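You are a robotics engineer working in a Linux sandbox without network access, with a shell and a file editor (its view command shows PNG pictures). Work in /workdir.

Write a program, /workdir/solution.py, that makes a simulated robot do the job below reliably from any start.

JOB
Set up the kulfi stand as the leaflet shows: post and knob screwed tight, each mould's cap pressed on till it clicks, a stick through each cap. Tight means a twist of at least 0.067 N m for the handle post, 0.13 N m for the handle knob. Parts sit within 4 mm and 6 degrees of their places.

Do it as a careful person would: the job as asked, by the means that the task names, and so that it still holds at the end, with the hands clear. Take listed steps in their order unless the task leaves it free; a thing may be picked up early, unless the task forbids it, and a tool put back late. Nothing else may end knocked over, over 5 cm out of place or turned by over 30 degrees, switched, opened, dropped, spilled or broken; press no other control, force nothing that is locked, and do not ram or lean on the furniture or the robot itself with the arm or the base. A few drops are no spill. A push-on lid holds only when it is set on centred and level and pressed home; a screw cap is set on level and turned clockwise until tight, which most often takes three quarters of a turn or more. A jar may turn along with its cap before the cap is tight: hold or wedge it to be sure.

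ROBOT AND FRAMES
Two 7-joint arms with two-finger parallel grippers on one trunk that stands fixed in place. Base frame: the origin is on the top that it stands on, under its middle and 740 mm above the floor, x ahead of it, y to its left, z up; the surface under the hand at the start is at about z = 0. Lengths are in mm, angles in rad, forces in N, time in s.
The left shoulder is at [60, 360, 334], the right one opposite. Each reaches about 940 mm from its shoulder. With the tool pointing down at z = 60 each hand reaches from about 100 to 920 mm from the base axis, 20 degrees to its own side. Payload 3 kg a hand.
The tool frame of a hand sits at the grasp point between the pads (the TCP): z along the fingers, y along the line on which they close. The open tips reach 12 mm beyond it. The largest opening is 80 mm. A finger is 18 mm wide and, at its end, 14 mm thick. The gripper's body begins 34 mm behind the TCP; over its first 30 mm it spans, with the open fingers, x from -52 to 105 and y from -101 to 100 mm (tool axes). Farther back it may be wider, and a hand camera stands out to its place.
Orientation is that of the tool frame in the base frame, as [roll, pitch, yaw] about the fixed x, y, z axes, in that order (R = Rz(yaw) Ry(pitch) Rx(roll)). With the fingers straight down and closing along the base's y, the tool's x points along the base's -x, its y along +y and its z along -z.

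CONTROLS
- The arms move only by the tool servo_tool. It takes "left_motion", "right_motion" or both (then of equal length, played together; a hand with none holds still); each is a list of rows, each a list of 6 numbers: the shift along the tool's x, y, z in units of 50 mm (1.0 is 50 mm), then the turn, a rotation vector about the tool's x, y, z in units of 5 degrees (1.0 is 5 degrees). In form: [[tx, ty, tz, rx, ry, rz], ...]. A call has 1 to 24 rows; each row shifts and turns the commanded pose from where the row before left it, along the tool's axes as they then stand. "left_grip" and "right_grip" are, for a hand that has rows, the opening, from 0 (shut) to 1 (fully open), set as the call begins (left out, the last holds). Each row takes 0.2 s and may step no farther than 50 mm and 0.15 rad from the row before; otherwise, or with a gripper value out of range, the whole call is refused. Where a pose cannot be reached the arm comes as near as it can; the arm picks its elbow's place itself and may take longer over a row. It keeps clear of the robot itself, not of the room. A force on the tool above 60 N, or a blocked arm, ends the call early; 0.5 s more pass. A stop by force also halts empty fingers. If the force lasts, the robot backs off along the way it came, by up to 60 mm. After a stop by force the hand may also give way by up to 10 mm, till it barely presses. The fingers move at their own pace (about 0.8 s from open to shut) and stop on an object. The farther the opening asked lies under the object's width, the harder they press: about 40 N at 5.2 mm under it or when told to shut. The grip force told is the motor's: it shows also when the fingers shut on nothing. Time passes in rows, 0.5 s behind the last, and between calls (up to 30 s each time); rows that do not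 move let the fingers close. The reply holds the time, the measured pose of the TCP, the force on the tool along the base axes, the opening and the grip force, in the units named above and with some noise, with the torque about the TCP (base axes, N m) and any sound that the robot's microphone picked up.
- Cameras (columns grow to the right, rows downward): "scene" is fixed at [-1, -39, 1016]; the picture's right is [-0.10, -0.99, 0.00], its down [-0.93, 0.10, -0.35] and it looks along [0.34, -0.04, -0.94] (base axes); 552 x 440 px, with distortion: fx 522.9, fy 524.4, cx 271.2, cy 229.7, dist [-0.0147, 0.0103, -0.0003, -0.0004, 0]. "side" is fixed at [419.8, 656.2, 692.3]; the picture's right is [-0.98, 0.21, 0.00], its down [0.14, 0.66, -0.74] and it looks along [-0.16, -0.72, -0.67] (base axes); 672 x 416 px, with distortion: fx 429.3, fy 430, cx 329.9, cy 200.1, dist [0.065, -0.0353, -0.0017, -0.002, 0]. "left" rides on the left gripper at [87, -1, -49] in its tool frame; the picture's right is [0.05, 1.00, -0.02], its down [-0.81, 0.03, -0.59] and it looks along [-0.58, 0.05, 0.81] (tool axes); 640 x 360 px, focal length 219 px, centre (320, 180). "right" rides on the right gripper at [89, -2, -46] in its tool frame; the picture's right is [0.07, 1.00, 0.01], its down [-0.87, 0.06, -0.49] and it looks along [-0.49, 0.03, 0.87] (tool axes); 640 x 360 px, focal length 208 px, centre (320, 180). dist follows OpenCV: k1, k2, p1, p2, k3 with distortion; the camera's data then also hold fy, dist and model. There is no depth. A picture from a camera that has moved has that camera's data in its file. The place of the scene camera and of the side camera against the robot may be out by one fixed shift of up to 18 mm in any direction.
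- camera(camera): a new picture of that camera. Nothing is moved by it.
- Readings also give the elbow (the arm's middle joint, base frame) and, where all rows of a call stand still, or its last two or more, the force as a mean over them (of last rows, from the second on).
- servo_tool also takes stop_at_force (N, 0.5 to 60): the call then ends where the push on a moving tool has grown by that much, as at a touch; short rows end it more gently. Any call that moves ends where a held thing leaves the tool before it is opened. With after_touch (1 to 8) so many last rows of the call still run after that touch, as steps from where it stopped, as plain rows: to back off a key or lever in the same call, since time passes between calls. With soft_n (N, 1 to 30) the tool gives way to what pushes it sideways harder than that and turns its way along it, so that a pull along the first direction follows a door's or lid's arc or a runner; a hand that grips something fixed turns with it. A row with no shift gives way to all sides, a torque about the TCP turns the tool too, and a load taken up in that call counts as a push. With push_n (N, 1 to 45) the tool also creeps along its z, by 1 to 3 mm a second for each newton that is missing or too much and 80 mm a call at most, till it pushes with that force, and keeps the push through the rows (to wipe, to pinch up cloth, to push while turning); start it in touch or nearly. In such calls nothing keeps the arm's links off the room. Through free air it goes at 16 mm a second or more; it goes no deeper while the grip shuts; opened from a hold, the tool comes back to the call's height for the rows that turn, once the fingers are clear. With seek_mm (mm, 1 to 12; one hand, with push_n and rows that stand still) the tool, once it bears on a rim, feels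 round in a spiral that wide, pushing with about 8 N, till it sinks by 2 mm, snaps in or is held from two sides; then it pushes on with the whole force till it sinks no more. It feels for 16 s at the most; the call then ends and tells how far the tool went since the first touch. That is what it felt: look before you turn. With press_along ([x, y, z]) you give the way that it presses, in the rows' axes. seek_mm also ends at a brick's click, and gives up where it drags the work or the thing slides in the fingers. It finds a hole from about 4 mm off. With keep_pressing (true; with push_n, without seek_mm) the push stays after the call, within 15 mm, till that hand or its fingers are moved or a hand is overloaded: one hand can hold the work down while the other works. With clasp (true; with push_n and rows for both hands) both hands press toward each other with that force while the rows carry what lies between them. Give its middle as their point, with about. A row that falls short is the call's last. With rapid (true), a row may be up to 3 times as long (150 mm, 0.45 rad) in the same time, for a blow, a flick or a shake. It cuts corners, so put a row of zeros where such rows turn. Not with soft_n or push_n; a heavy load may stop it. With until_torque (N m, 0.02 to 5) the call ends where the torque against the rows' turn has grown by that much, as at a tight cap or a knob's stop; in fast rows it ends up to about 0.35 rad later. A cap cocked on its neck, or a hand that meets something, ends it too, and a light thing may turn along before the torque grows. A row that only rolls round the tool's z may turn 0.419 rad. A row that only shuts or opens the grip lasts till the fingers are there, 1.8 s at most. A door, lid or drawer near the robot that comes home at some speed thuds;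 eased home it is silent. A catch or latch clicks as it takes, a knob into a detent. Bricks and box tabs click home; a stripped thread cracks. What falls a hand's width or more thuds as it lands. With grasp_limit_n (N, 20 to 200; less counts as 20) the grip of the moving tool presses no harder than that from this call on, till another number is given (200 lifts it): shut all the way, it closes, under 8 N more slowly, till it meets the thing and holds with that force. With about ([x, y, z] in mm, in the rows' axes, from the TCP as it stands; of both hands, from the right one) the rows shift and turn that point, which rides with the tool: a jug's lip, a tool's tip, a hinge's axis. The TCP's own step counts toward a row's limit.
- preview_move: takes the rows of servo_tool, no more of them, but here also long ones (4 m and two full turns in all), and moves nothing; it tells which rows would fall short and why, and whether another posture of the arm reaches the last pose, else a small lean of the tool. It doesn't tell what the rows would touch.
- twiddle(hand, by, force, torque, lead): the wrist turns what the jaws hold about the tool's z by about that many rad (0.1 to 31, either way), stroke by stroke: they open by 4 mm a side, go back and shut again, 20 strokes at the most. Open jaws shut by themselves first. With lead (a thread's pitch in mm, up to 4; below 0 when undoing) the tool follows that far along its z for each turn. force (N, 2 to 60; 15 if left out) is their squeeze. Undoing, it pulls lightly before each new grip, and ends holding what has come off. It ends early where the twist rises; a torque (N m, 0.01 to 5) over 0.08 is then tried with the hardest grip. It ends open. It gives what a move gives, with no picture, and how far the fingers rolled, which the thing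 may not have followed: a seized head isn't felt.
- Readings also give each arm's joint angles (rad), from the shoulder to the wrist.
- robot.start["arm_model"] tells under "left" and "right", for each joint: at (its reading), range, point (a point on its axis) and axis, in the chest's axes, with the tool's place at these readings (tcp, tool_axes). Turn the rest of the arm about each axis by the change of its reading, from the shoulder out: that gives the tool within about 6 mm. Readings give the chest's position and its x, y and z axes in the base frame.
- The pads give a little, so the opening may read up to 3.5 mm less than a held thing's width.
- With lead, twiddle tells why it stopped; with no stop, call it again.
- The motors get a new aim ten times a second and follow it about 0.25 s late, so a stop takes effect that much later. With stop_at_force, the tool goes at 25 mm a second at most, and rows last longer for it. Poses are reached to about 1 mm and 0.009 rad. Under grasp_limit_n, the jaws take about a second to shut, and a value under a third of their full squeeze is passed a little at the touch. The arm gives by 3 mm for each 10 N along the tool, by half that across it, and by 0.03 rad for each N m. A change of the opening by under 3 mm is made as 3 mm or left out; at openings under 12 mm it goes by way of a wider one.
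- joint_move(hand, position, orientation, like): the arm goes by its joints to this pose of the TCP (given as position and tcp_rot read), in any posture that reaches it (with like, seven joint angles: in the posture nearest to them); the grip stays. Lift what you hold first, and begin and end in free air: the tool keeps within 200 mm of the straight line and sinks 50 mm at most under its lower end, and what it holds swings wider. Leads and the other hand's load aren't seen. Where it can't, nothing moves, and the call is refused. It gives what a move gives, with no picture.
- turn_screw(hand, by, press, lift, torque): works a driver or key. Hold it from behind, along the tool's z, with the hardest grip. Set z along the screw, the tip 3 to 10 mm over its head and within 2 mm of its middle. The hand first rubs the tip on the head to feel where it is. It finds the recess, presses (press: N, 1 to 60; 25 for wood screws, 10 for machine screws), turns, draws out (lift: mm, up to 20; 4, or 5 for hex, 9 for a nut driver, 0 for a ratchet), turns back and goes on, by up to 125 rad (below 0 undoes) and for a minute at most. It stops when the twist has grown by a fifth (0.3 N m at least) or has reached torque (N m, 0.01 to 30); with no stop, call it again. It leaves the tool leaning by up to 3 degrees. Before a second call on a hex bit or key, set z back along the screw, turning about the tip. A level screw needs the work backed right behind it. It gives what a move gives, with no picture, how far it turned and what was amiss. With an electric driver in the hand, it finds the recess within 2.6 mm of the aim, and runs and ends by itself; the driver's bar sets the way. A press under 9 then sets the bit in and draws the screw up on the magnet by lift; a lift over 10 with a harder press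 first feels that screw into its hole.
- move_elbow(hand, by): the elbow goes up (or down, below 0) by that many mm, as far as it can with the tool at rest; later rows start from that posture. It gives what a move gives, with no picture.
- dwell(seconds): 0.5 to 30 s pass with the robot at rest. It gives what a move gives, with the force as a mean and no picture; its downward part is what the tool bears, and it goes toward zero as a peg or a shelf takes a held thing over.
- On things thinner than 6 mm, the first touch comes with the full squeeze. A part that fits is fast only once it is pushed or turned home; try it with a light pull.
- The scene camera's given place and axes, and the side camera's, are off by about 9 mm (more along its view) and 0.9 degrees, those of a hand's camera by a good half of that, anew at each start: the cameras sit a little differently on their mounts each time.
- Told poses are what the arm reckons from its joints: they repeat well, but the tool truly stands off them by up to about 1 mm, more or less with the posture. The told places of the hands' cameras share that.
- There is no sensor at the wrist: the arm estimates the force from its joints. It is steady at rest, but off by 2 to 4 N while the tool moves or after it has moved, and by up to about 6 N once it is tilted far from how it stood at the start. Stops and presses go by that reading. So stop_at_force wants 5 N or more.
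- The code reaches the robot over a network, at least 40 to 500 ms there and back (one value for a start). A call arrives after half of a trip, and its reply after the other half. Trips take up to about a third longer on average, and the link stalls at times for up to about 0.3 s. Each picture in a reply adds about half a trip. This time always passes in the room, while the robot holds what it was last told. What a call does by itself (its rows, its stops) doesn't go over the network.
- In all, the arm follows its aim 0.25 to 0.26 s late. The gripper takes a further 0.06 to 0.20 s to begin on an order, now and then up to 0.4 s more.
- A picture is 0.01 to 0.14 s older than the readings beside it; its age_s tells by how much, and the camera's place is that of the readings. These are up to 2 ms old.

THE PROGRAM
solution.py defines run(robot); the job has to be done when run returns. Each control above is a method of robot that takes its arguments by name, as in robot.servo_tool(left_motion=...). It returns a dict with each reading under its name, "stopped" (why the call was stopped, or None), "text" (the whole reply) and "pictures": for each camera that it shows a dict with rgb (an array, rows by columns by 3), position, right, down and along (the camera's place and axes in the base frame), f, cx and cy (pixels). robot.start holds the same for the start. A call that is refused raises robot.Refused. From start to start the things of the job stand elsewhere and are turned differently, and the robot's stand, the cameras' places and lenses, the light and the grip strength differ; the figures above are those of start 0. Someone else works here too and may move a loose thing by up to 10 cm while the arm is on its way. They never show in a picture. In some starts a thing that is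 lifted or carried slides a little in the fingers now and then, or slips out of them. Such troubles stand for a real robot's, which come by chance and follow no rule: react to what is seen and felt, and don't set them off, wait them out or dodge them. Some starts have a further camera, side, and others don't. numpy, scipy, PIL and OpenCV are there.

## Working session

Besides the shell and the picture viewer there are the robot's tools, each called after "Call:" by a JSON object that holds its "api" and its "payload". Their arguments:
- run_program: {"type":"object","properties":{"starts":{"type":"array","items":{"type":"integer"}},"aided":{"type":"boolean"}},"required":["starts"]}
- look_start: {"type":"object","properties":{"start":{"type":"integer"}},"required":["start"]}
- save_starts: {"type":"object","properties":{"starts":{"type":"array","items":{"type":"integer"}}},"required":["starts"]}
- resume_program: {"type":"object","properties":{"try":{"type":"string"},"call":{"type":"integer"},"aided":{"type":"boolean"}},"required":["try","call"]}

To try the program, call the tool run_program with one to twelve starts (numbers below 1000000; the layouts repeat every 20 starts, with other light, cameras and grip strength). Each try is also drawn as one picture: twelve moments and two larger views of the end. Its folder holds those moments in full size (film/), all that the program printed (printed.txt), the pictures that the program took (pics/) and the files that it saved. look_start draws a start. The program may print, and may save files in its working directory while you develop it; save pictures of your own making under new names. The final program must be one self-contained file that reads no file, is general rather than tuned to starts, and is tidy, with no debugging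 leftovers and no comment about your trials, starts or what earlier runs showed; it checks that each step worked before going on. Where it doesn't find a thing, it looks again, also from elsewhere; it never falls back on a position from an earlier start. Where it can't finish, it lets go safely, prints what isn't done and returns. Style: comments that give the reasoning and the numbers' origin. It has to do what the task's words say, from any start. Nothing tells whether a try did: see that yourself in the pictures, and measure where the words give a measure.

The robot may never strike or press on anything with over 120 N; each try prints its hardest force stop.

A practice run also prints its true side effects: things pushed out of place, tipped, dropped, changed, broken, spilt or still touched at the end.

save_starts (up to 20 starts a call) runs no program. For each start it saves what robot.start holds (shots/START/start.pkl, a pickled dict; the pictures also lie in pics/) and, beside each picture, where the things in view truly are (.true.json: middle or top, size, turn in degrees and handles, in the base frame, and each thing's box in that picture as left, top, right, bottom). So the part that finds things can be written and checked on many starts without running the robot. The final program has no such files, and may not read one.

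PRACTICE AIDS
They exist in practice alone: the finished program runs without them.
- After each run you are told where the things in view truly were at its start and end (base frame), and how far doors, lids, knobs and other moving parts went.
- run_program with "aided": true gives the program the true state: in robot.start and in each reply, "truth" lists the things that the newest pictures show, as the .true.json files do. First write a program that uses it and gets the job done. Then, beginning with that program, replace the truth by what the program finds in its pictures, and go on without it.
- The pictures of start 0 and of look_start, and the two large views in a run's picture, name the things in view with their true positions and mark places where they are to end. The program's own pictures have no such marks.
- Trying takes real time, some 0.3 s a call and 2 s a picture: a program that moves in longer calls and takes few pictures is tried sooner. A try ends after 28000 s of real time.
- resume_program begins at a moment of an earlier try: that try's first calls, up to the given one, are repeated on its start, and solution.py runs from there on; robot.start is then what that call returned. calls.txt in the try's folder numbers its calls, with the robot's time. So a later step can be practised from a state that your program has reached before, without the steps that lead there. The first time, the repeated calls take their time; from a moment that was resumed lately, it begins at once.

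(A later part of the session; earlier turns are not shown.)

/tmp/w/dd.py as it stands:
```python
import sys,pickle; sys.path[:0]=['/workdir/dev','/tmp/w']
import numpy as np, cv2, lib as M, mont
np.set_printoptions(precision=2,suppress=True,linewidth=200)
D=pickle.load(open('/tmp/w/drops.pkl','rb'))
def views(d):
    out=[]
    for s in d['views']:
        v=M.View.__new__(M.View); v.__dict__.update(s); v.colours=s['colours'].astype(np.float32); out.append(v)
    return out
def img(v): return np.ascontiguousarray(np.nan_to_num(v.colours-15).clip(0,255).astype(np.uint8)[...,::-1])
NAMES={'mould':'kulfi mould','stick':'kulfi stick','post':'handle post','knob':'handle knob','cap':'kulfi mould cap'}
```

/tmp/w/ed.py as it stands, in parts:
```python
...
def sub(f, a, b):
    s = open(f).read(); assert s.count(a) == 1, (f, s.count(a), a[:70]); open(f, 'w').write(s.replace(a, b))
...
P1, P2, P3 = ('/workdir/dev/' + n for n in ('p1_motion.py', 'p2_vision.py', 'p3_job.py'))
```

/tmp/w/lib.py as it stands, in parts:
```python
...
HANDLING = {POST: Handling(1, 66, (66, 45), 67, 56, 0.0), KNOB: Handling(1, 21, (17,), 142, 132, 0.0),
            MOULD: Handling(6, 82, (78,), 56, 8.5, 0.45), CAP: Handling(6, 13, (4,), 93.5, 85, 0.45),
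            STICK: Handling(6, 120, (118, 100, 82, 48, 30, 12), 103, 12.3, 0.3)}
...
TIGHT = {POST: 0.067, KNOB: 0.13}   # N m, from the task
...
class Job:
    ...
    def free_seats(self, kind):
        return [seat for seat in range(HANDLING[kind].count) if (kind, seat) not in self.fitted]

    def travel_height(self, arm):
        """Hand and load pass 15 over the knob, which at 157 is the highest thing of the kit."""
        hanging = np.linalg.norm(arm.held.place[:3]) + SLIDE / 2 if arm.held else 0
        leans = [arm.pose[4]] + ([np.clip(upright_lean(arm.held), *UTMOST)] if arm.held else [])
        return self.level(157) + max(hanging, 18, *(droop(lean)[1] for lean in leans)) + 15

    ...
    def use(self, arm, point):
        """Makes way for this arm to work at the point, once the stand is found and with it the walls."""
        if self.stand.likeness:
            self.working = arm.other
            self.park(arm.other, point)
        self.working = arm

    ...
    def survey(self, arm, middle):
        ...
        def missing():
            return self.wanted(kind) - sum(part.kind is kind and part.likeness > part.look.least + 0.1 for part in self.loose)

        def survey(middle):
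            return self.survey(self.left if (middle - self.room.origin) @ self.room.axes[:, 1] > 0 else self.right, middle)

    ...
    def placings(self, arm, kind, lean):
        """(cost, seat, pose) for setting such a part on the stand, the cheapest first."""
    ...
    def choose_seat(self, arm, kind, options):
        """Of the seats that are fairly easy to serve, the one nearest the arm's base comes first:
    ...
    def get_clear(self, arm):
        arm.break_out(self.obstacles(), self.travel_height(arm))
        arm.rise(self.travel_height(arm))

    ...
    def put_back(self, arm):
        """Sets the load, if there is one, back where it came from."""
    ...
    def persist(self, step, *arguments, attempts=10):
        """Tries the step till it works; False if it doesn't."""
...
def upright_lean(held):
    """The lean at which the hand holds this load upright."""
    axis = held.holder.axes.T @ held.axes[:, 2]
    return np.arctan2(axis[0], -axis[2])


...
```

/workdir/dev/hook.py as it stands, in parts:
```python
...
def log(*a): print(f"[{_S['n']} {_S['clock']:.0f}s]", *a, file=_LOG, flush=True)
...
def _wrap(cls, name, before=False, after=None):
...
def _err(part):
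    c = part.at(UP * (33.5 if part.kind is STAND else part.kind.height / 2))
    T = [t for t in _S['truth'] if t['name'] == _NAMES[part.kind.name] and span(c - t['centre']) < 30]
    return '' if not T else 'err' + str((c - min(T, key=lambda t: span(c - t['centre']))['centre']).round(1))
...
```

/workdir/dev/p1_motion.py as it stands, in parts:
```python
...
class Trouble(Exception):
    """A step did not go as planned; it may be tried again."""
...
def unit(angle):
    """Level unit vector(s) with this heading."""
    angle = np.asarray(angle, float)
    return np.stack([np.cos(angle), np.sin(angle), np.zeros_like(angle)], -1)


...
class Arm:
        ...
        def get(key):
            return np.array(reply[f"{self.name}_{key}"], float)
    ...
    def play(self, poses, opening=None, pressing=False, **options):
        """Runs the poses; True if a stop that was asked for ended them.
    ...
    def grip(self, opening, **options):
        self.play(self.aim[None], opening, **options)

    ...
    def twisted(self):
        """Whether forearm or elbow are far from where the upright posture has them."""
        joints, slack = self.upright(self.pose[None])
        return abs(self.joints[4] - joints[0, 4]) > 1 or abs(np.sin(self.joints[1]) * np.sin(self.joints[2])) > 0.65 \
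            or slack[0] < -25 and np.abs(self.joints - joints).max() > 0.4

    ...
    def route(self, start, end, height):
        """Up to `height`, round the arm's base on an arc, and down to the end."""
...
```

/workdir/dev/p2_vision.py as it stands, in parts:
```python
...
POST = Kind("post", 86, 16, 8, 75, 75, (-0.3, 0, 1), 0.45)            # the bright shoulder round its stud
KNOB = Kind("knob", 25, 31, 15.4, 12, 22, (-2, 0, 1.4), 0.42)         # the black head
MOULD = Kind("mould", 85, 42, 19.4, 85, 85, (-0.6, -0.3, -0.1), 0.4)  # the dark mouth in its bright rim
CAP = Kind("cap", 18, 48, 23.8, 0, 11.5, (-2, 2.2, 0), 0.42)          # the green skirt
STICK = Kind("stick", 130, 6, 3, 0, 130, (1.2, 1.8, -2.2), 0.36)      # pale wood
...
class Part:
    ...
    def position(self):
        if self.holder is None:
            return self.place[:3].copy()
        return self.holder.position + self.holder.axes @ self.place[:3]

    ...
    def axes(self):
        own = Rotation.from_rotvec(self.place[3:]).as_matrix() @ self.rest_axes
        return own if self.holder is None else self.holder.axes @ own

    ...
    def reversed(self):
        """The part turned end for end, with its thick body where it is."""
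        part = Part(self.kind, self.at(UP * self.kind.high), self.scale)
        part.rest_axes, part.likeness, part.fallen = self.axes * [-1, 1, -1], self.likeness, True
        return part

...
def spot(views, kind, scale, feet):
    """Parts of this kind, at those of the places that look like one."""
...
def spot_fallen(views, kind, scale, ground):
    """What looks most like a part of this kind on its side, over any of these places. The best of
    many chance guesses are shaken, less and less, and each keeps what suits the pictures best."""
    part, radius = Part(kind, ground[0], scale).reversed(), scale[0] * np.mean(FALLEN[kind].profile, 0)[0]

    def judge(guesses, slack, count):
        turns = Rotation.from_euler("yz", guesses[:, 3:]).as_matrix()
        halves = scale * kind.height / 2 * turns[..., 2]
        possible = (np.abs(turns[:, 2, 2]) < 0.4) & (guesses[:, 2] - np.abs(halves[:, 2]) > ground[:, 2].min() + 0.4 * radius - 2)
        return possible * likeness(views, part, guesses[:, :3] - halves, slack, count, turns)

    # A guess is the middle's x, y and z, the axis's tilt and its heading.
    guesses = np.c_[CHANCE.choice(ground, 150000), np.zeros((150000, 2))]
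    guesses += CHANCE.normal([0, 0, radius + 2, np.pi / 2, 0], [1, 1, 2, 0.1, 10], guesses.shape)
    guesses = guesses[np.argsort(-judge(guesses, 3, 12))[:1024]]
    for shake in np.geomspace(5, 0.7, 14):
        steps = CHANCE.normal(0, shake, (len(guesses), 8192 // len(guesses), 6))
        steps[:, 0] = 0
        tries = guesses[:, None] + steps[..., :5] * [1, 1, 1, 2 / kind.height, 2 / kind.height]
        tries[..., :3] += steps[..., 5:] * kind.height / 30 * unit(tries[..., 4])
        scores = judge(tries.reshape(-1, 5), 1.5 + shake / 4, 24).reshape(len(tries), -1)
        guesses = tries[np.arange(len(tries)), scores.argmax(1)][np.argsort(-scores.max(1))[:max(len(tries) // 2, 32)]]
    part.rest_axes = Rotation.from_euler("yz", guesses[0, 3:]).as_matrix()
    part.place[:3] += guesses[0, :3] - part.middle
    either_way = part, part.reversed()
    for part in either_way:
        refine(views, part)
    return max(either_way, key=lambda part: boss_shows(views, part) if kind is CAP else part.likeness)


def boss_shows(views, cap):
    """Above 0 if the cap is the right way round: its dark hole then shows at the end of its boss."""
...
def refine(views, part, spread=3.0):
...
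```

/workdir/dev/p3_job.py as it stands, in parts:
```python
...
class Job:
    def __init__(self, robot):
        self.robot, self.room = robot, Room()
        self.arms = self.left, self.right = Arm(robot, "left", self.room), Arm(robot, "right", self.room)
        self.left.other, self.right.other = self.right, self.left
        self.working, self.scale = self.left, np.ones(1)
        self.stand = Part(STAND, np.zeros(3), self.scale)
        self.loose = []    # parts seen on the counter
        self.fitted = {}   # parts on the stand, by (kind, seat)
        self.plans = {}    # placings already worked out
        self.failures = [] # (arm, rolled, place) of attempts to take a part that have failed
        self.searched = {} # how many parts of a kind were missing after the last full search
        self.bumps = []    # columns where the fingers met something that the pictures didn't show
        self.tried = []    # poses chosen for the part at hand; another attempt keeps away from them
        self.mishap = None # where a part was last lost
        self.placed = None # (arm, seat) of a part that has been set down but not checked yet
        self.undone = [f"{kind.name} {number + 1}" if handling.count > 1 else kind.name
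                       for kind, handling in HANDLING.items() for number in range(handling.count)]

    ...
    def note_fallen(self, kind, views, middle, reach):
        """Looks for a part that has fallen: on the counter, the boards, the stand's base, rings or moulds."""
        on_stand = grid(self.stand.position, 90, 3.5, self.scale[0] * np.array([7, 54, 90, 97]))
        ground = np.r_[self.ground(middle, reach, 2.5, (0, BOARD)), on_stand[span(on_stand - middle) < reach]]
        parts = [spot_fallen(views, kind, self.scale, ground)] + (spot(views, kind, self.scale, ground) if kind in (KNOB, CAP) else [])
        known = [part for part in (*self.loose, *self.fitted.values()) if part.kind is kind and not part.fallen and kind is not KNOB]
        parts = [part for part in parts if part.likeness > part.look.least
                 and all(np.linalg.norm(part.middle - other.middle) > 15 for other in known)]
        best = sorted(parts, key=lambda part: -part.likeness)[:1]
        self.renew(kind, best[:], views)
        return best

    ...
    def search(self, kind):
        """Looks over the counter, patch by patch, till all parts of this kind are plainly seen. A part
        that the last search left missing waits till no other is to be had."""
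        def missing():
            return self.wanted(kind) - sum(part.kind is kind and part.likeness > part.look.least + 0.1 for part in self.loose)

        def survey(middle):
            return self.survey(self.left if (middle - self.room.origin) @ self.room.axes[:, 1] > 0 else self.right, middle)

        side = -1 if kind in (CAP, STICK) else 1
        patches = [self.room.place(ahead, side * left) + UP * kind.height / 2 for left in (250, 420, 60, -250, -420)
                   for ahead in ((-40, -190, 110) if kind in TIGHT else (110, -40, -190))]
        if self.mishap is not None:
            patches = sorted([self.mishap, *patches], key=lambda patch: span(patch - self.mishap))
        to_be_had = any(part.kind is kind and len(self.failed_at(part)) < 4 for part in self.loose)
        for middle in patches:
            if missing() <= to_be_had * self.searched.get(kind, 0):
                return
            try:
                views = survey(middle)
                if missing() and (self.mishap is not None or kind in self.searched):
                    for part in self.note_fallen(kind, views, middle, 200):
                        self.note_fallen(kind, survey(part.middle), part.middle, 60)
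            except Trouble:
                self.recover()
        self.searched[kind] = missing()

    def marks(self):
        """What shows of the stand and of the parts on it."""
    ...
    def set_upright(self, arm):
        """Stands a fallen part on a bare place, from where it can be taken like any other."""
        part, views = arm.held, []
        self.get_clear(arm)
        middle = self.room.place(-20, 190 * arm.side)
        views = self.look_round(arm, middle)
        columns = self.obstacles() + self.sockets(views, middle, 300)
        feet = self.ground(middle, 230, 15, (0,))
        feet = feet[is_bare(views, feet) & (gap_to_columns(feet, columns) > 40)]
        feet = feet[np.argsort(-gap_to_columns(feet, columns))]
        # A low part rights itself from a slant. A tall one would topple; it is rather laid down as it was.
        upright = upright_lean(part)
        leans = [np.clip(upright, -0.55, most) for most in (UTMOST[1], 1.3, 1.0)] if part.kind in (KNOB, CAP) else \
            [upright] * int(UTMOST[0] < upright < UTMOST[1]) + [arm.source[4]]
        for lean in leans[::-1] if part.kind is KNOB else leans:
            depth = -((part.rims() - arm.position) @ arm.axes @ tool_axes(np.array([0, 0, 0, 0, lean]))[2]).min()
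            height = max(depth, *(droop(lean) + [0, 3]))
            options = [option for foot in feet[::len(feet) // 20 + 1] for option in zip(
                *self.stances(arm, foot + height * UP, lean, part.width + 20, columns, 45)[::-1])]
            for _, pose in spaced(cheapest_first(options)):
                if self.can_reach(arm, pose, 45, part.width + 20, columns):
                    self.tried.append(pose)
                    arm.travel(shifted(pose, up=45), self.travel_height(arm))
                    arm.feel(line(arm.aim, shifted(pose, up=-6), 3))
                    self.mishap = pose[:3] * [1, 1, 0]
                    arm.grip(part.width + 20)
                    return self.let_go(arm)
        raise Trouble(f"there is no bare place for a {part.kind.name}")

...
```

```bash
cd /workdir/dev; cat build; echo ---; cat bexp; echo ---; cat hooks.txt; echo ---; cat hook.py; echo ---; cat /tmp/w/exp.py; echo ---; cat /tmp/w/t3.py; cat /tmp/w/ed.py
```

```text
#!/bin/bash
# build [final]
cd /workdir/dev; cat p1_motion.py p2_vision.py p3_job.py > /tmp/w/lib.py
if [ "$1" = final ]; then cp /tmp/w/lib.py ../solution.py; else
{ cat /tmp/w/lib.py; echo; echo "_HOOKS = r'''"; cat hooks.txt; echo "'''"; cat hook.py; } > ../solution.py; fi
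python3 -m py_compile ../solution.py && (python3 -m pyflakes /tmp/w/lib.py 2>/dev/null; wc -l /tmp/w/lib.py)
rm -rf ../__pycache__
---
#!/bin/bash
cd /workdir/dev; { cat p1_motion.py p2_vision.py p3_job.py /tmp/w/exp.py; echo; echo "_HOOKS = r'''"; cat hooks.txt; echo "'''"; cat hook.py; } > ../solution.py; python3 -c "compile(open('../solution.py').read(),'s','exec')"
---
_res = lambda s, r, *a: _short(r)
_wrap(Job, 'find_stand', 1, lambda s, r: f'{s.stand.place} {s.scale} {_err(s.stand)} room {np.degrees(heading(s.room.axes[:, 0])):.0f}')
_wrap(Job, 'calibrate', 1, lambda s, r, a: f'{a.mount * [1, 1, 1, 57, 57, 57]} {s.stand.place} {s.scale[0]:.3f} {_err(s.stand)}\n     {_loose(s)}')
_wrap(Job, 'add', 1)
_wrap(Job, 'confirm', 0, lambda s, r, k, a, n: f'{s.fitted[k, n].likeness:.2f} off {s.fitted[k, n].place[:3] - s.seat_foot(k, n)} {_err(s.fitted[k, n])} {r}')
_wrap(Job, 'survey', 0, lambda s, r, *a: f'{len(r)} ' + _loose(s))
_wrap(Job, 'choose_part', 0, _res)
_wrap(Job, 'take', 0, lambda s, r, *a: f'open {r.opening:.1f} w {r.held.width:.1f} held {r.held.place}')
_wrap(Job, 'nearest', 0, lambda s, r, *a: f'{r.place} {r.likeness:.2f} {_err(r)}')
_wrap(Job, 'choose_grasp', 0, lambda s, r, *a: f'{r[0]} {"ROLLED " + str(r[1][1][-1]) if r[1] else ""}' if r else 'None')
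_wrap(Job, 'bring', 0, lambda s, r, a, g: f'{_short(r)} held {a.held.place * [1, 1, 1, 57, 57, 57]}')
_wrap(Job, 'track_stand', 0, lambda s, r, a: f'{r:.2f} {s.stand.place[[0, 1, 2, 5]] * [1, 1, 1, 57.3]} {_err(s.stand)}')
for _n in ('lower', 'over_handle'): _wrap(Job, _n, 0, _res)
for _n in ('tighten', 'turn_stand', 'recover', 'withdraw'): _wrap(Job, _n, 1)
_wrap(Job, 'press_home', 1)
_wrap(Arm, 'way_out', 0, lambda s, r, *a: f'{s.name} {r and len(r[0])}')
_wrap(Arm, 'swing', 0, lambda s, r, w: f'{r} {s.joints}')
_play = Arm.play
def _checked_play(arm, poses, *a, **k):
    q = arm.joints[None]
    for p in poses: q = arm.solve(q, p[None])[0]
    r = _play(arm, poses, *a, **k)
    if not r and np.abs(q[0] - arm.joints).max() > 0.12: log('   joints off', arm.name, poses[-1], q[0], arm.joints)
    return r
Arm.play = _checked_play
_obj = Arm.objection
def _told(arm, poses):
    r = _obj(arm, poses)
    if r and len(poses) > 1: log('   robot says no', arm.name, poses[-1], r.split('short:')[-1].replace(', ', ',')[:150])
    return r
Arm.objection = _told
_wrap(Arm, 'retreat', 0, lambda s, r, *a: f'{s.name} {len(r[0])} {r[0][-1]} crowd {s.crowding(r[1][None])}')
_wrap(Job, 'put_back', 0)
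---


# ======== development hook ========
import pickle, time, traceback, functools
np.set_printoptions(precision=2, suppress=True, linewidth=220)
_LOG = open('log.txt', 'w'); _S = dict(clock=0, n=0, truth=[], rec=[], job=None, depth=0)
def log(*a): print(f"[{_S['n']} {_S['clock']:.0f}s]", *a, file=_LOG, flush=True)
class _Spy:
    def __init__(s, robot): s._r = robot; s.start = robot.start; s.Refused = robot.Refused; _S['rec'].append(('start', {}, robot.start))
    def __getattr__(s, name):
        f = getattr(s._r, name)
        def call(**k):
            try: d = f(**k)
            except s.Refused as e:
                _S['rec'].append((name, k, str(e))); log('REFUSED', name, e); raise
            _S['n'] += 1; _S['clock'] = d.get('clock', _S['clock'])
            if d.get('truth'): _S['truth'] = d['truth']
            e = dict(d)
            if e.get('pictures'): e['pictures'] = {c: dict(p, rgb=cv2.imencode('.png', p['rgb'], [cv2.IMWRITE_PNG_COMPRESSION, 1])[1] if _KEEP else None) for c, p in e['pictures'].items()}
            _S['rec'].append((name, k, e))
            if d.get('stopped'): log('   stopped:', str(d['stopped'])[:110])
            if d.get('heard'): log('   heard:', d['heard'])
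            return d
        return call
_KEEP = False
def _short(x):
    if isinstance(x, Arm): return x.name
    if isinstance(x, Kind): return x.name
    if isinstance(x, Part): return f'{x.kind.name}{x.position}'
    if callable(x): return ''
    if isinstance(x, View): return 'V'
    if isinstance(x, list) and len(x) > 8: return '..'
    if isinstance(x, (list, tuple)): return '(' + ','.join(_short(y) for y in x[:4]) + ')'
    if isinstance(x, np.ndarray) and x.ndim > 1: return str(x[-1])
    if isinstance(x, float): return f'{x:.2f}'
    return str(x)
def _wrap(cls, name, before=False, after=None):
    f = getattr(cls, name)
    @functools.wraps(f)
    def g(self, *a, **k):
        if before: log('>', name, *map(_short, a))
        try: r = f(self, *a, **k)
        except Trouble as e:
            if not hasattr(e, 'told'):
                e.told = 1; log('!! TROUBLE', e, 'in', '/'.join(fr.name for fr in traceback.extract_tb(e.__traceback__) if fr.name != 'g'))
            raise
        if after: log('<', name, *map(_short, a), '=', after(self, r, *a))
        return r
    setattr(cls, name, g)
_NAMES = {'stand': 'kulfi stand', 'mould': 'kulfi mould', 'stick': 'kulfi stick', 'post': 'handle post', 'knob': 'handle knob', 'cap': 'kulfi mould cap'}
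def _err(part):
    c = part.at(UP * (33.5 if part.kind is STAND else part.kind.height / 2))
    T = [t for t in _S['truth'] if t['name'] == _NAMES[part.kind.name] and span(c - t['centre']) < 30]
    return '' if not T else 'err' + str((c - min(T, key=lambda t: span(c - t['centre']))['centre']).round(1))
def _loose(job):
    return ' | '.join(f'{k.name} ' + ' '.join(f'({p.position[0]:.0f},{p.position[1]:.0f},{p.position[2]:.0f}:{p.likeness:.2f})' for p in job.loose if p.kind is k) for k in HANDLING if any(p.kind is k for p in job.loose))
exec(_HOOKS)
_run = run
def run(robot):
    t = time.time()
    try: _run(_Spy(robot))
    except Exception: log(traceback.format_exc()); raise
    finally:
        log('END real', round(time.time() - t), 'cpu', round(time.process_time()), 'pics', sum(r[0] == 'camera' for r in _S['rec']))
        pickle.dump(_S['rec'], open('rec.pkl', 'wb'))
---


def run(robot):
    job = Job(robot)
    job.persist(job.get_bearings)
    rng = np.random.default_rng(int(abs(job.stand.position[1]) * 100))
    gone = {k: 0 for k in HANDLING}
    wanted = job.wanted
    job.wanted = lambda kind: wanted(kind) - gone[kind]
    job.searched = {k: 9 for k in ()}

    def drop(kind):
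        arm = job.take(kind)
        gone[kind] += 1
        try:
            seat, pose = job.choose_seat(arm, kind, job.placings(arm, kind, upright_lean(arm.held))) or (0, np.r_[job.stand.position, arm.pose[3:]])
            h = job.travel_height(arm)
            way = arm.route(arm.pose, np.r_[pose[:2], h, pose[3:]], h)
            k = rng.integers(1, len(way) - 1)
            arm.play(way[:k])
            arm.play(way[k:k + 3], arm.opening + 5)
        finally:
            arm.held = None
        at = arm.position * [1, 1, 0]
        log('DROP', kind.name, arm.position)
        job.tried = []
        job.get_clear(arm)
        job.look_round(arm, at)
        log('DROPEND')

    for kind, good, bad in ((POST, 0, 1), (KNOB, 0, 1), (MOULD, 3, 2), (CAP, 2, 3), (STICK, 0, 4)):
        free = job.free_seats
        if kind in (CAP, STICK):
            job.free_seats = lambda k, free=free: [s for s in free(k) if (MOULD, s) in job.fitted] if k is CAP and len(job.fitted) < 5 else free(k)
        for _ in range(good):
            job.persist(job.add, kind, attempts=2)
        for _ in range(bad):
            job.persist(drop, kind, attempts=2)
            job.searched[kind] = 6
---
from dd import *
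import time
C=pickle.load(open('/tmp/w/cases.pkl','rb')); K={k.name:k for k in M.FALLEN}
name=sys.argv[1]; k=K[name]
if len(sys.argv)>2: M.FALLEN[k]=M.FALLEN[k]._replace(tint=eval(sys.argv[2]))
ims=[];hit=[];false=[];miss=[]; t0=time.time(); n=0
for i,d in enumerate(D):
    cs=[c for c in C if c[0]==i and c[1]==name]
    if not cs and i%3: continue
    st=[t for t in D[[e['run'] for e in D].index(d['run'])]['truth'] if t['name']=='kulfi stick']; yaw=np.radians(np.median([t['yaw'] for t in st])-90)
    room=M.Room(); room.anchor(d['stand'][:3]*[1,1,0],yaw)
    g=M.grid(np.array([*d['at'][:2],d['stand'][2]]),230,2.5,(0,8)); g=g[(room.gap(g)>0)&(M.span(g-d['stand'][:3])>60)]
    p=M.spot_fallen(views(d),k,np.array([d['scale']]),g); n+=1
    T=[t for t in d['truth'] if t['name']==NAMES[name]]; t=min(T,key=lambda t:np.linalg.norm(t['centre']-p.middle)) if T else dict(centre=np.zeros(3))
    e=(p.middle-t['centre'])@p.axes; tilt=np.degrees(np.arccos(p.axes[2,2]))
    c=[c for c in cs if np.linalg.norm(c[2]-p.middle)<25]
    if np.linalg.norm(e)<25: hit.append(f'{i}:{p.likeness:.2f}({M.span(e):.1f},{e[2]:.0f},{tilt-t["tilt"] if name!="stick" else abs(tilt-90)-abs(t["tilt"]-90):.0f}°{"F" if c and name!="stick" and c[0][3][:,2]@p.axes[:,2]<0.9 else ""})')
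    else: (miss if any(M.span(c[2]-d['stand'][:3])>85 for c in cs) else false).append(f'{i}:{p.likeness:.2f}')
    if np.linalg.norm(e)>25:
        for v in views(d)[:2]:
            im=cv2.resize(img(v),None,fx=1.5,fy=1.5,interpolation=cv2.INTER_CUBIC)
            for q in v.pixels(p.at(M.outline(p.look,(v.eye-p.position)@p.axes/p.scale,30)[0])): cv2.circle(im,tuple(np.round(q*1.5).astype(int)),1,(0,0,255),-1)
            c=np.round(v.pixels(p.middle)*1.5).astype(int).clip(0,[960,540]); im=cv2.copyMakeBorder(im,100,100,100,100,0)[c[1]:c[1]+200,c[0]:c[0]+200].copy()
            cv2.putText(im,f'{i} {p.likeness:.2f} t{tilt:.0f} z{p.middle[2]:.0f}',(3,15),0,0.5,(0,255,255)); ims.append((-p.likeness,len(ims),im))
cv2.imwrite(f'/tmp/w/{name}.png',np.hstack([x[2] for x in sorted(ims)[:8]]))
print(name,M.FALLEN[k].tint,f'{(time.time()-t0)/n:.1f}s'); print(' hit',*hit); print(' miss',*miss); print(' false',*false)
import re
def sub(f, a, b):
    s = open(f).read(); assert s.count(a) == 1, (f, s.count(a), a[:70]); open(f, 'w').write(s.replace(a, b))
def put(f, name, new, indent='    '):
    """replace a whole function"""
    s = open(f).read(); m = re.search(rf'^{indent}def {name}\(.*?(?=\n+(?:{indent}(?:def |# ----|@)|\S)|\n*\Z)', s, re.S | re.M); assert m, name
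    new = new.strip('\n')
    open(f, 'w').write(s[:m.start()] + new + s[m.end():] if new else s[:m.start()] + s[m.end():].lstrip('\n'))
P1, P2, P3 = ('/workdir/dev/' + n for n in ('p1_motion.py', 'p2_vision.py', 'p3_job.py'))
```

```bash
cd /tmp/w; nproc; cat dd.py; cat t6.py; for k in stick mould post knob cap; do (timeout 550 python3 t3.py $k > t3_$k.txt 2>&1 &) ; done; sleep 400; cat t3_*.txt
```

```text
2
import sys,pickle; sys.path[:0]=['/workdir/dev','/tmp/w']
import numpy as np, cv2, lib as M, mont
np.set_printoptions(precision=2,suppress=True,linewidth=200)
D=pickle.load(open('/tmp/w/drops.pkl','rb'))
def views(d):
    out=[]
    for s in d['views']:
        v=M.View.__new__(M.View); v.__dict__.update(s); v.colours=s['colours'].astype(np.float32); out.append(v)
    return out
def img(v): return np.ascontiguousarray(np.nan_to_num(v.colours-15).clip(0,255).astype(np.uint8)[...,::-1])
NAMES={'mould':'kulfi mould','stick':'kulfi stick','post':'handle post','knob':'handle knob','cap':'kulfi mould cap'}
from dd import *
res=pickle.load(open('capc.pkl','rb')); rows=[]
for i,pl,l in res:
    d=D[i]; vs=views(d); sc=np.array([d['scale']]); s=[]
    def L(r,lo,hi,t,slack):
        p=M.Part(M.CAP._replace(radius=r,low=lo,high=hi,tint=t),pl[:3],sc,holder=type('H',(),dict(position=np.zeros(3),axes=np.eye(3)))); p.place[:]=pl
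        M.FALLEN[p.kind]=p.kind
        return M.likeness(vs,p,p.position[None],slack,24)[0],p
    s=[L(20,11.5,11.5,(0,-1,0),2.5)[0],L(3.7,18,18,(0,-1,0),2)[0],L(3.7,1.5,1.5,(0,-1,0),2)[0],L(7,18,18,(0,1,0),2)[0]]
    p=L(1,1,1,(0,0,0),1)[1]
    v=min(vs,key=lambda v:M.span(v.eye-p.position)+500*(1-M.in_sight([v],p))); c=np.round(v.pixels(p.middle)).astype(int).clip(0,[640,360])
    im=cv2.resize(cv2.copyMakeBorder(img(v),30,30,30,30,0)[c[1]:c[1]+60,c[0]:c[0]+60],(130,130),interpolation=cv2.INTER_CUBIC); im=(255*(im/255.)**0.7).astype(np.uint8)
    cv2.putText(im,' '.join(f'{x*100:.0f}' for x in s),(2,12),0,0.45,(0,255,255)); cv2.putText(im,f'{i} t{np.degrees(np.arccos(p.axes[2,2])):.0f} z{pl[2]-d["stand"][2]:.0f} {l*100:.0f}',(2,126),0,0.42,(0,255,255))
    rows.append((s[1]-s[2],len(rows),im))
ims=[r[2] for r in sorted(rows)]; print(len(ims),np.array([r[0] for r in sorted(rows)])); ims=ims[:36]
cv2.imwrite('/workdir/v/a.png',np.vstack([np.hstack(ims[i:i+12]) for i in range(0,len(ims),12)]))
cap (-2, 2.2, 0) 8.3s
 hit
 miss
 false 0:0.94 3:0.94 6:0.86 9:0.76 12:0.87 15:0.93 18:0.84 21:0.26 24:0.54 27:0.56 30:0.43 33:0.93 36:0.88 39:0.78 42:0.34 45:0.62 48:0.54 51:0.91 54:0.34 57:0.64 60:0.73
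knob (-2, 0, 1.4) 7.8s
 hit 1:0.63(0.1,-1,2°) 3:0.63(0.5,-0,1°) 12:0.38(3.7,0,77°) 18:0.36(1.2,1,67°) 21:0.56(3.0,-3,108°) 35:0.66(0.2,-1,2°) 36:0.59(2.1,-2,6°) 41:0.63(0.3,0,2°) 43:0.55(1.2,0,-2°) 44:0.46(0.8,0,3°) 47:0.60(1.5,0,4°) 48:0.52(1.4,0,6°) 54:0.52(3.8,-3,112°)
 miss 6:0.44 45:0.44
 false 0:0.33 9:0.31 15:0.31 24:0.36 27:0.35 30:0.35 33:0.41 39:0.32 42:0.43 51:0.37 57:0.26 60:0.30
mould (-3.5, -2.5, 6.3) 7.2s
 hit 2:0.88(1.6,1,-0°) 5:0.46(5.1,-5,11°) 12:0.73(1.9,-0,-1°) 13:0.73(3.3,-1,-2°) 14:0.75(1.0,-1,-1°) 16:0.64(0.9,-0,3°) 18:0.58(1.1,-0,1°) 32:0.70(3.0,1,-1°) 33:0.67(4.0,1,-2°) 35:0.56(3.5,-0,1°) 36:0.47(5.1,1,-1°) 42:0.66(0.4,-12,-1°) 43:0.45(19.2,-9,2°) 53:0.65(4.9,-2,2°) 54:0.67(1.9,1,1°) 57:0.24(16.2,8,5°F) 58:0.53(6.0,-10,32°F)
 miss
 false 0:0.44 3:0.49 6:0.47 9:0.55 15:0.53 21:0.46 24:0.41 27:0.42 30:0.43 39:0.51 45:0.38 48:0.45 51:0.38 60:0.47
post (-3, 0, 3.5) 8.0s
 hit 2:0.52(2.7,11,1°F) 6:0.61(1.2,-1,-3°) 10:0.59(1.5,2,-3°) 11:0.59(1.8,4,4°) 12:0.59(12.0,6,-24°F) 18:0.69(1.2,1,1°) 30:0.81(0.3,7,-26°F) 53:0.65(0.4,-0,-1°) 54:0.48(1.0,1,-3°) 57:0.56(4.1,-1,-9°)
 miss 3:0.40
 false 0:0.39 1:0.41 9:0.42 15:0.42 21:0.42 24:0.45 27:0.49 33:0.42 36:0.46 39:0.39 42:0.49 45:0.39 48:0.42 51:0.41 60:0.39
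stick (1.2, 1.8, -2.2) 6.6s
 hit 7:0.87(0.7,1,0°) 8:0.64(0.5,0,-1°) 9:0.68(0.4,0,-0°) 18:0.61(0.7,2,-1°) 19:0.74(0.7,-1,0°) 20:0.53(0.4,8,2°) 26:0.49(1.6,1,0°) 27:0.41(1.5,-3,4°) 28:0.49(1.4,1,0°) 29:0.67(1.0,1,0°) 36:0.68(1.3,1,0°) 37:0.70(1.1,1,0°) 38:0.79(1.2,-0,0°) 39:0.75(1.3,0,1°) 47:0.61(1.7,-0,-2°) 48:0.55(1.3,-2,-1°) 49:0.54(1.3,1,0°) 50:0.68(0.8,1,-1°) 57:0.78(1.3,0,0°) 58:0.74(1.2,-0,0°) 59:0.78(1.2,0,1°) 60:0.82(1.3,-1,0°)
 miss
 false 0:0.40 3:0.50 6:0.38 12:0.41 15:0.31 17:0.41 21:0.41 24:0.29 30:0.36 33:0.41 42:0.33 45:0.40 51:0.31 54:0.23
```

View /tmp/w/cap.png

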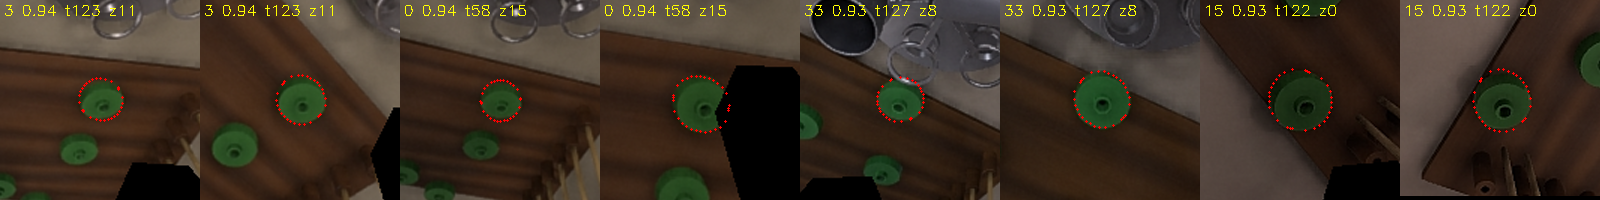

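```bash
cd /workdir; ls; ls runs 2>/dev/null | head -3; d=$(ls -d */ | tr '\n' ' '); echo $d; find . -name log.txt | wc -l; for f in $(grep -l "left the tool" -r --include=log.txt . | sort); do echo "$f: $(grep -B12 'left the tool' $f | grep -E '> add|< take' | tail -2 | cut -c1-60 | tr '\n' ' ')"; done
```

```text
dev
pics
runs
shots
solution.py
start0
v
002_start0
003_start0
005_start3
dev/ pics/ runs/ shots/ start0/ v/
106
./runs/035_start51/log.txt: [176 305s] < take post = open 15.8 w 15.9 held [-42.69   0.  
./runs/035_start57/log.txt: [1005 1292s] > add stick [1025 1316s] < take stick = open 6.2 w 6.3 held [-36.62   0. 
./runs/036_start61/log.txt: [678 1079s] > add mould 
./runs/036_start62/log.txt: [409 664s] > add mould [430 693s] < take mould = open 42.1 w 43.6 held [-37.64   0. 
./runs/036_start65/log.txt: [421 807s] > add mould 
./runs/042_start25/log.txt: [302 466s] < take mould = open 41.9 w 43.3 held [-36.63   0. [336 511s] < take mould = open 42.4 w 43.3 held [-35.58   0. 
./runs/043_start149/log.txt: [556 838s] > add mould [578 863s] < take mould = open 39.9 w 41.1 held [-15.2   0.  
./runs/043_start150/log.txt: [1036 1573s] > add stick [1055 1601s] < take stick = open 6.4 w 6.3 held [-37.18   0. 
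```

```bash
cd /tmp/w; cat > e1.py <<'EOF'
from ed import *
sub(P2, """    either_way = part, part.reversed()
    for part in either_way:
        refine(views, part)
    return max(either_way, key=lambda part: boss_shows(views, part) if kind is CAP else part.likeness)""",
"""    either_way = part, part.reversed()
    for part in either_way:
        refine(views, part)
    return max(either_way, key=lambda part: part.likeness)""")
sub(P3, """        parts = [spot_fallen(views, kind, self.scale, ground)] + (spot(views, kind, self.scale, ground) if kind in (KNOB, CAP) else [])
""", """        # A cap comes to rest on one of its faces, a tall part on its side, the knob either way.
        parts = spot(views, kind, self.scale, ground) if kind in (KNOB, CAP) else []
        parts += [spot_fallen(views, kind, self.scale, ground)] if kind is not CAP else []
""")
sub(P3, "part, views = arm.held, []\n        self.get_clear(arm)\n        middle", "part = arm.held\n        self.get_clear(arm)\n        middle")
sub(P3, """        self.bumps = []    #""", """        self.fruitless = 0 # full searches in a row that found no part to go on with
        self.bumps = []    #""")
sub(P3, """            if missing() <= to_be_had * self.searched.get(kind, 0):
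                return
            try:
                views = survey(middle)
""", """            if missing() <= to_be_had * self.searched.get(kind, 0) or self.fruitless == 3:
                return
            try:
                views = survey(middle := middle + 40 * self.fruitless * unit(2 * self.fruitless))
""")
sub(P3, """        self.searched[kind] = missing()
""", """        self.searched[kind] = missing()
        self.fruitless = 0 if any(part.kind is kind for part in self.loose) else self.fruitless + 1
""")
EOF
python3 e1.py; cat >> /workdir/dev/hooks.txt <<'EOF'
def _pose(p): return f'{p.middle} ax {p.axes[:, 2]} l {p.likeness:.2f} {"F" if p.fallen else ""} {_err(p)}'
_wrap(Job, 'note_fallen', 0, lambda s, r, *a: ' '.join(map(_pose, r)))
_wrap(Job, 'set_upright', 1, lambda s, r, a: f'{s.tried[-1]}')
_wrap(Job, 'seize', 1, lambda s, r, a, *b: f'{a.pose} open {a.opening:.1f} upright {upright_lean(a.held):.2f}')
_wrap(Job, 'search', 0, lambda s, r, k: f'{s.searched.get(k)} {s.mishap}')
EOF
cat > exp.py <<'EOF'


def run(robot):
    job = Job(robot)
    job.persist(job.get_bearings)
    rng = np.random.default_rng(int(abs(job.stand.position[1]) * 100))
    plan = {POST if rng.random() < 0.5 else KNOB: [0], MOULD: [rng.integers(6)], CAP: [rng.integers(6)], STICK: list(rng.choice(6, 2, False))}
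    bring = job.bring

    def dropping(arm, again):
        kind = arm.held.kind
        n = HANDLING[kind].count - len(job.free_seats(kind))
        if n not in plan.get(kind, []):
            return bring(arm, again)
        plan[kind].remove(n)
        if arm.cornered or arm.twisted():
            job.get_clear(arm)
        job.use(arm, job.stand.position)
        seat, pose = job.choose_seat(arm, kind, job.placings(arm, kind, upright_lean(arm.held))) or (0, np.r_[job.stand.position, arm.pose[3:]])
        h = job.travel_height(arm)
        way = arm.route(arm.pose, np.r_[pose[:2], h, pose[3:]], h)
        k = int(1 + rng.random() ** 1.5 * (len(way) - 2))
        arm.play(way[:k])
        arm.play(way[k:k + 1], arm.opening + 5)
        log('DROP', kind.name, arm.position)
        arm.grip(0)
        raise Trouble('left the tool')

    job.bring = dropping
    free = job.free_seats
    job.free_seats = lambda k: [s for s in free(k) if k not in (CAP, STICK) or ({CAP: MOULD, STICK: CAP}[k], s) in job.fitted]
    for kind in HANDLING:
        while job.free_seats(kind):
            if not job.persist(job.add, kind, attempts=7):
                print('FAILED', kind.name)
                log('FAILED', kind.name)
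                job.persist(job.recover, attempts=2)
                job.persist(lambda: [job.put_back(a) for a in job.arms], attempts=2)
                job.fruitless, job.mishap, job.placed, job.tried = 0, None, None, []
                job.searched[kind] = 6
                if kind in TIGHT:
                    return
                break
    job.persist(job.withdraw, attempts=3)
EOF
/workdir/dev/build; /workdir/dev/bexp
```

```text
1901 /tmp/w/lib.py
```

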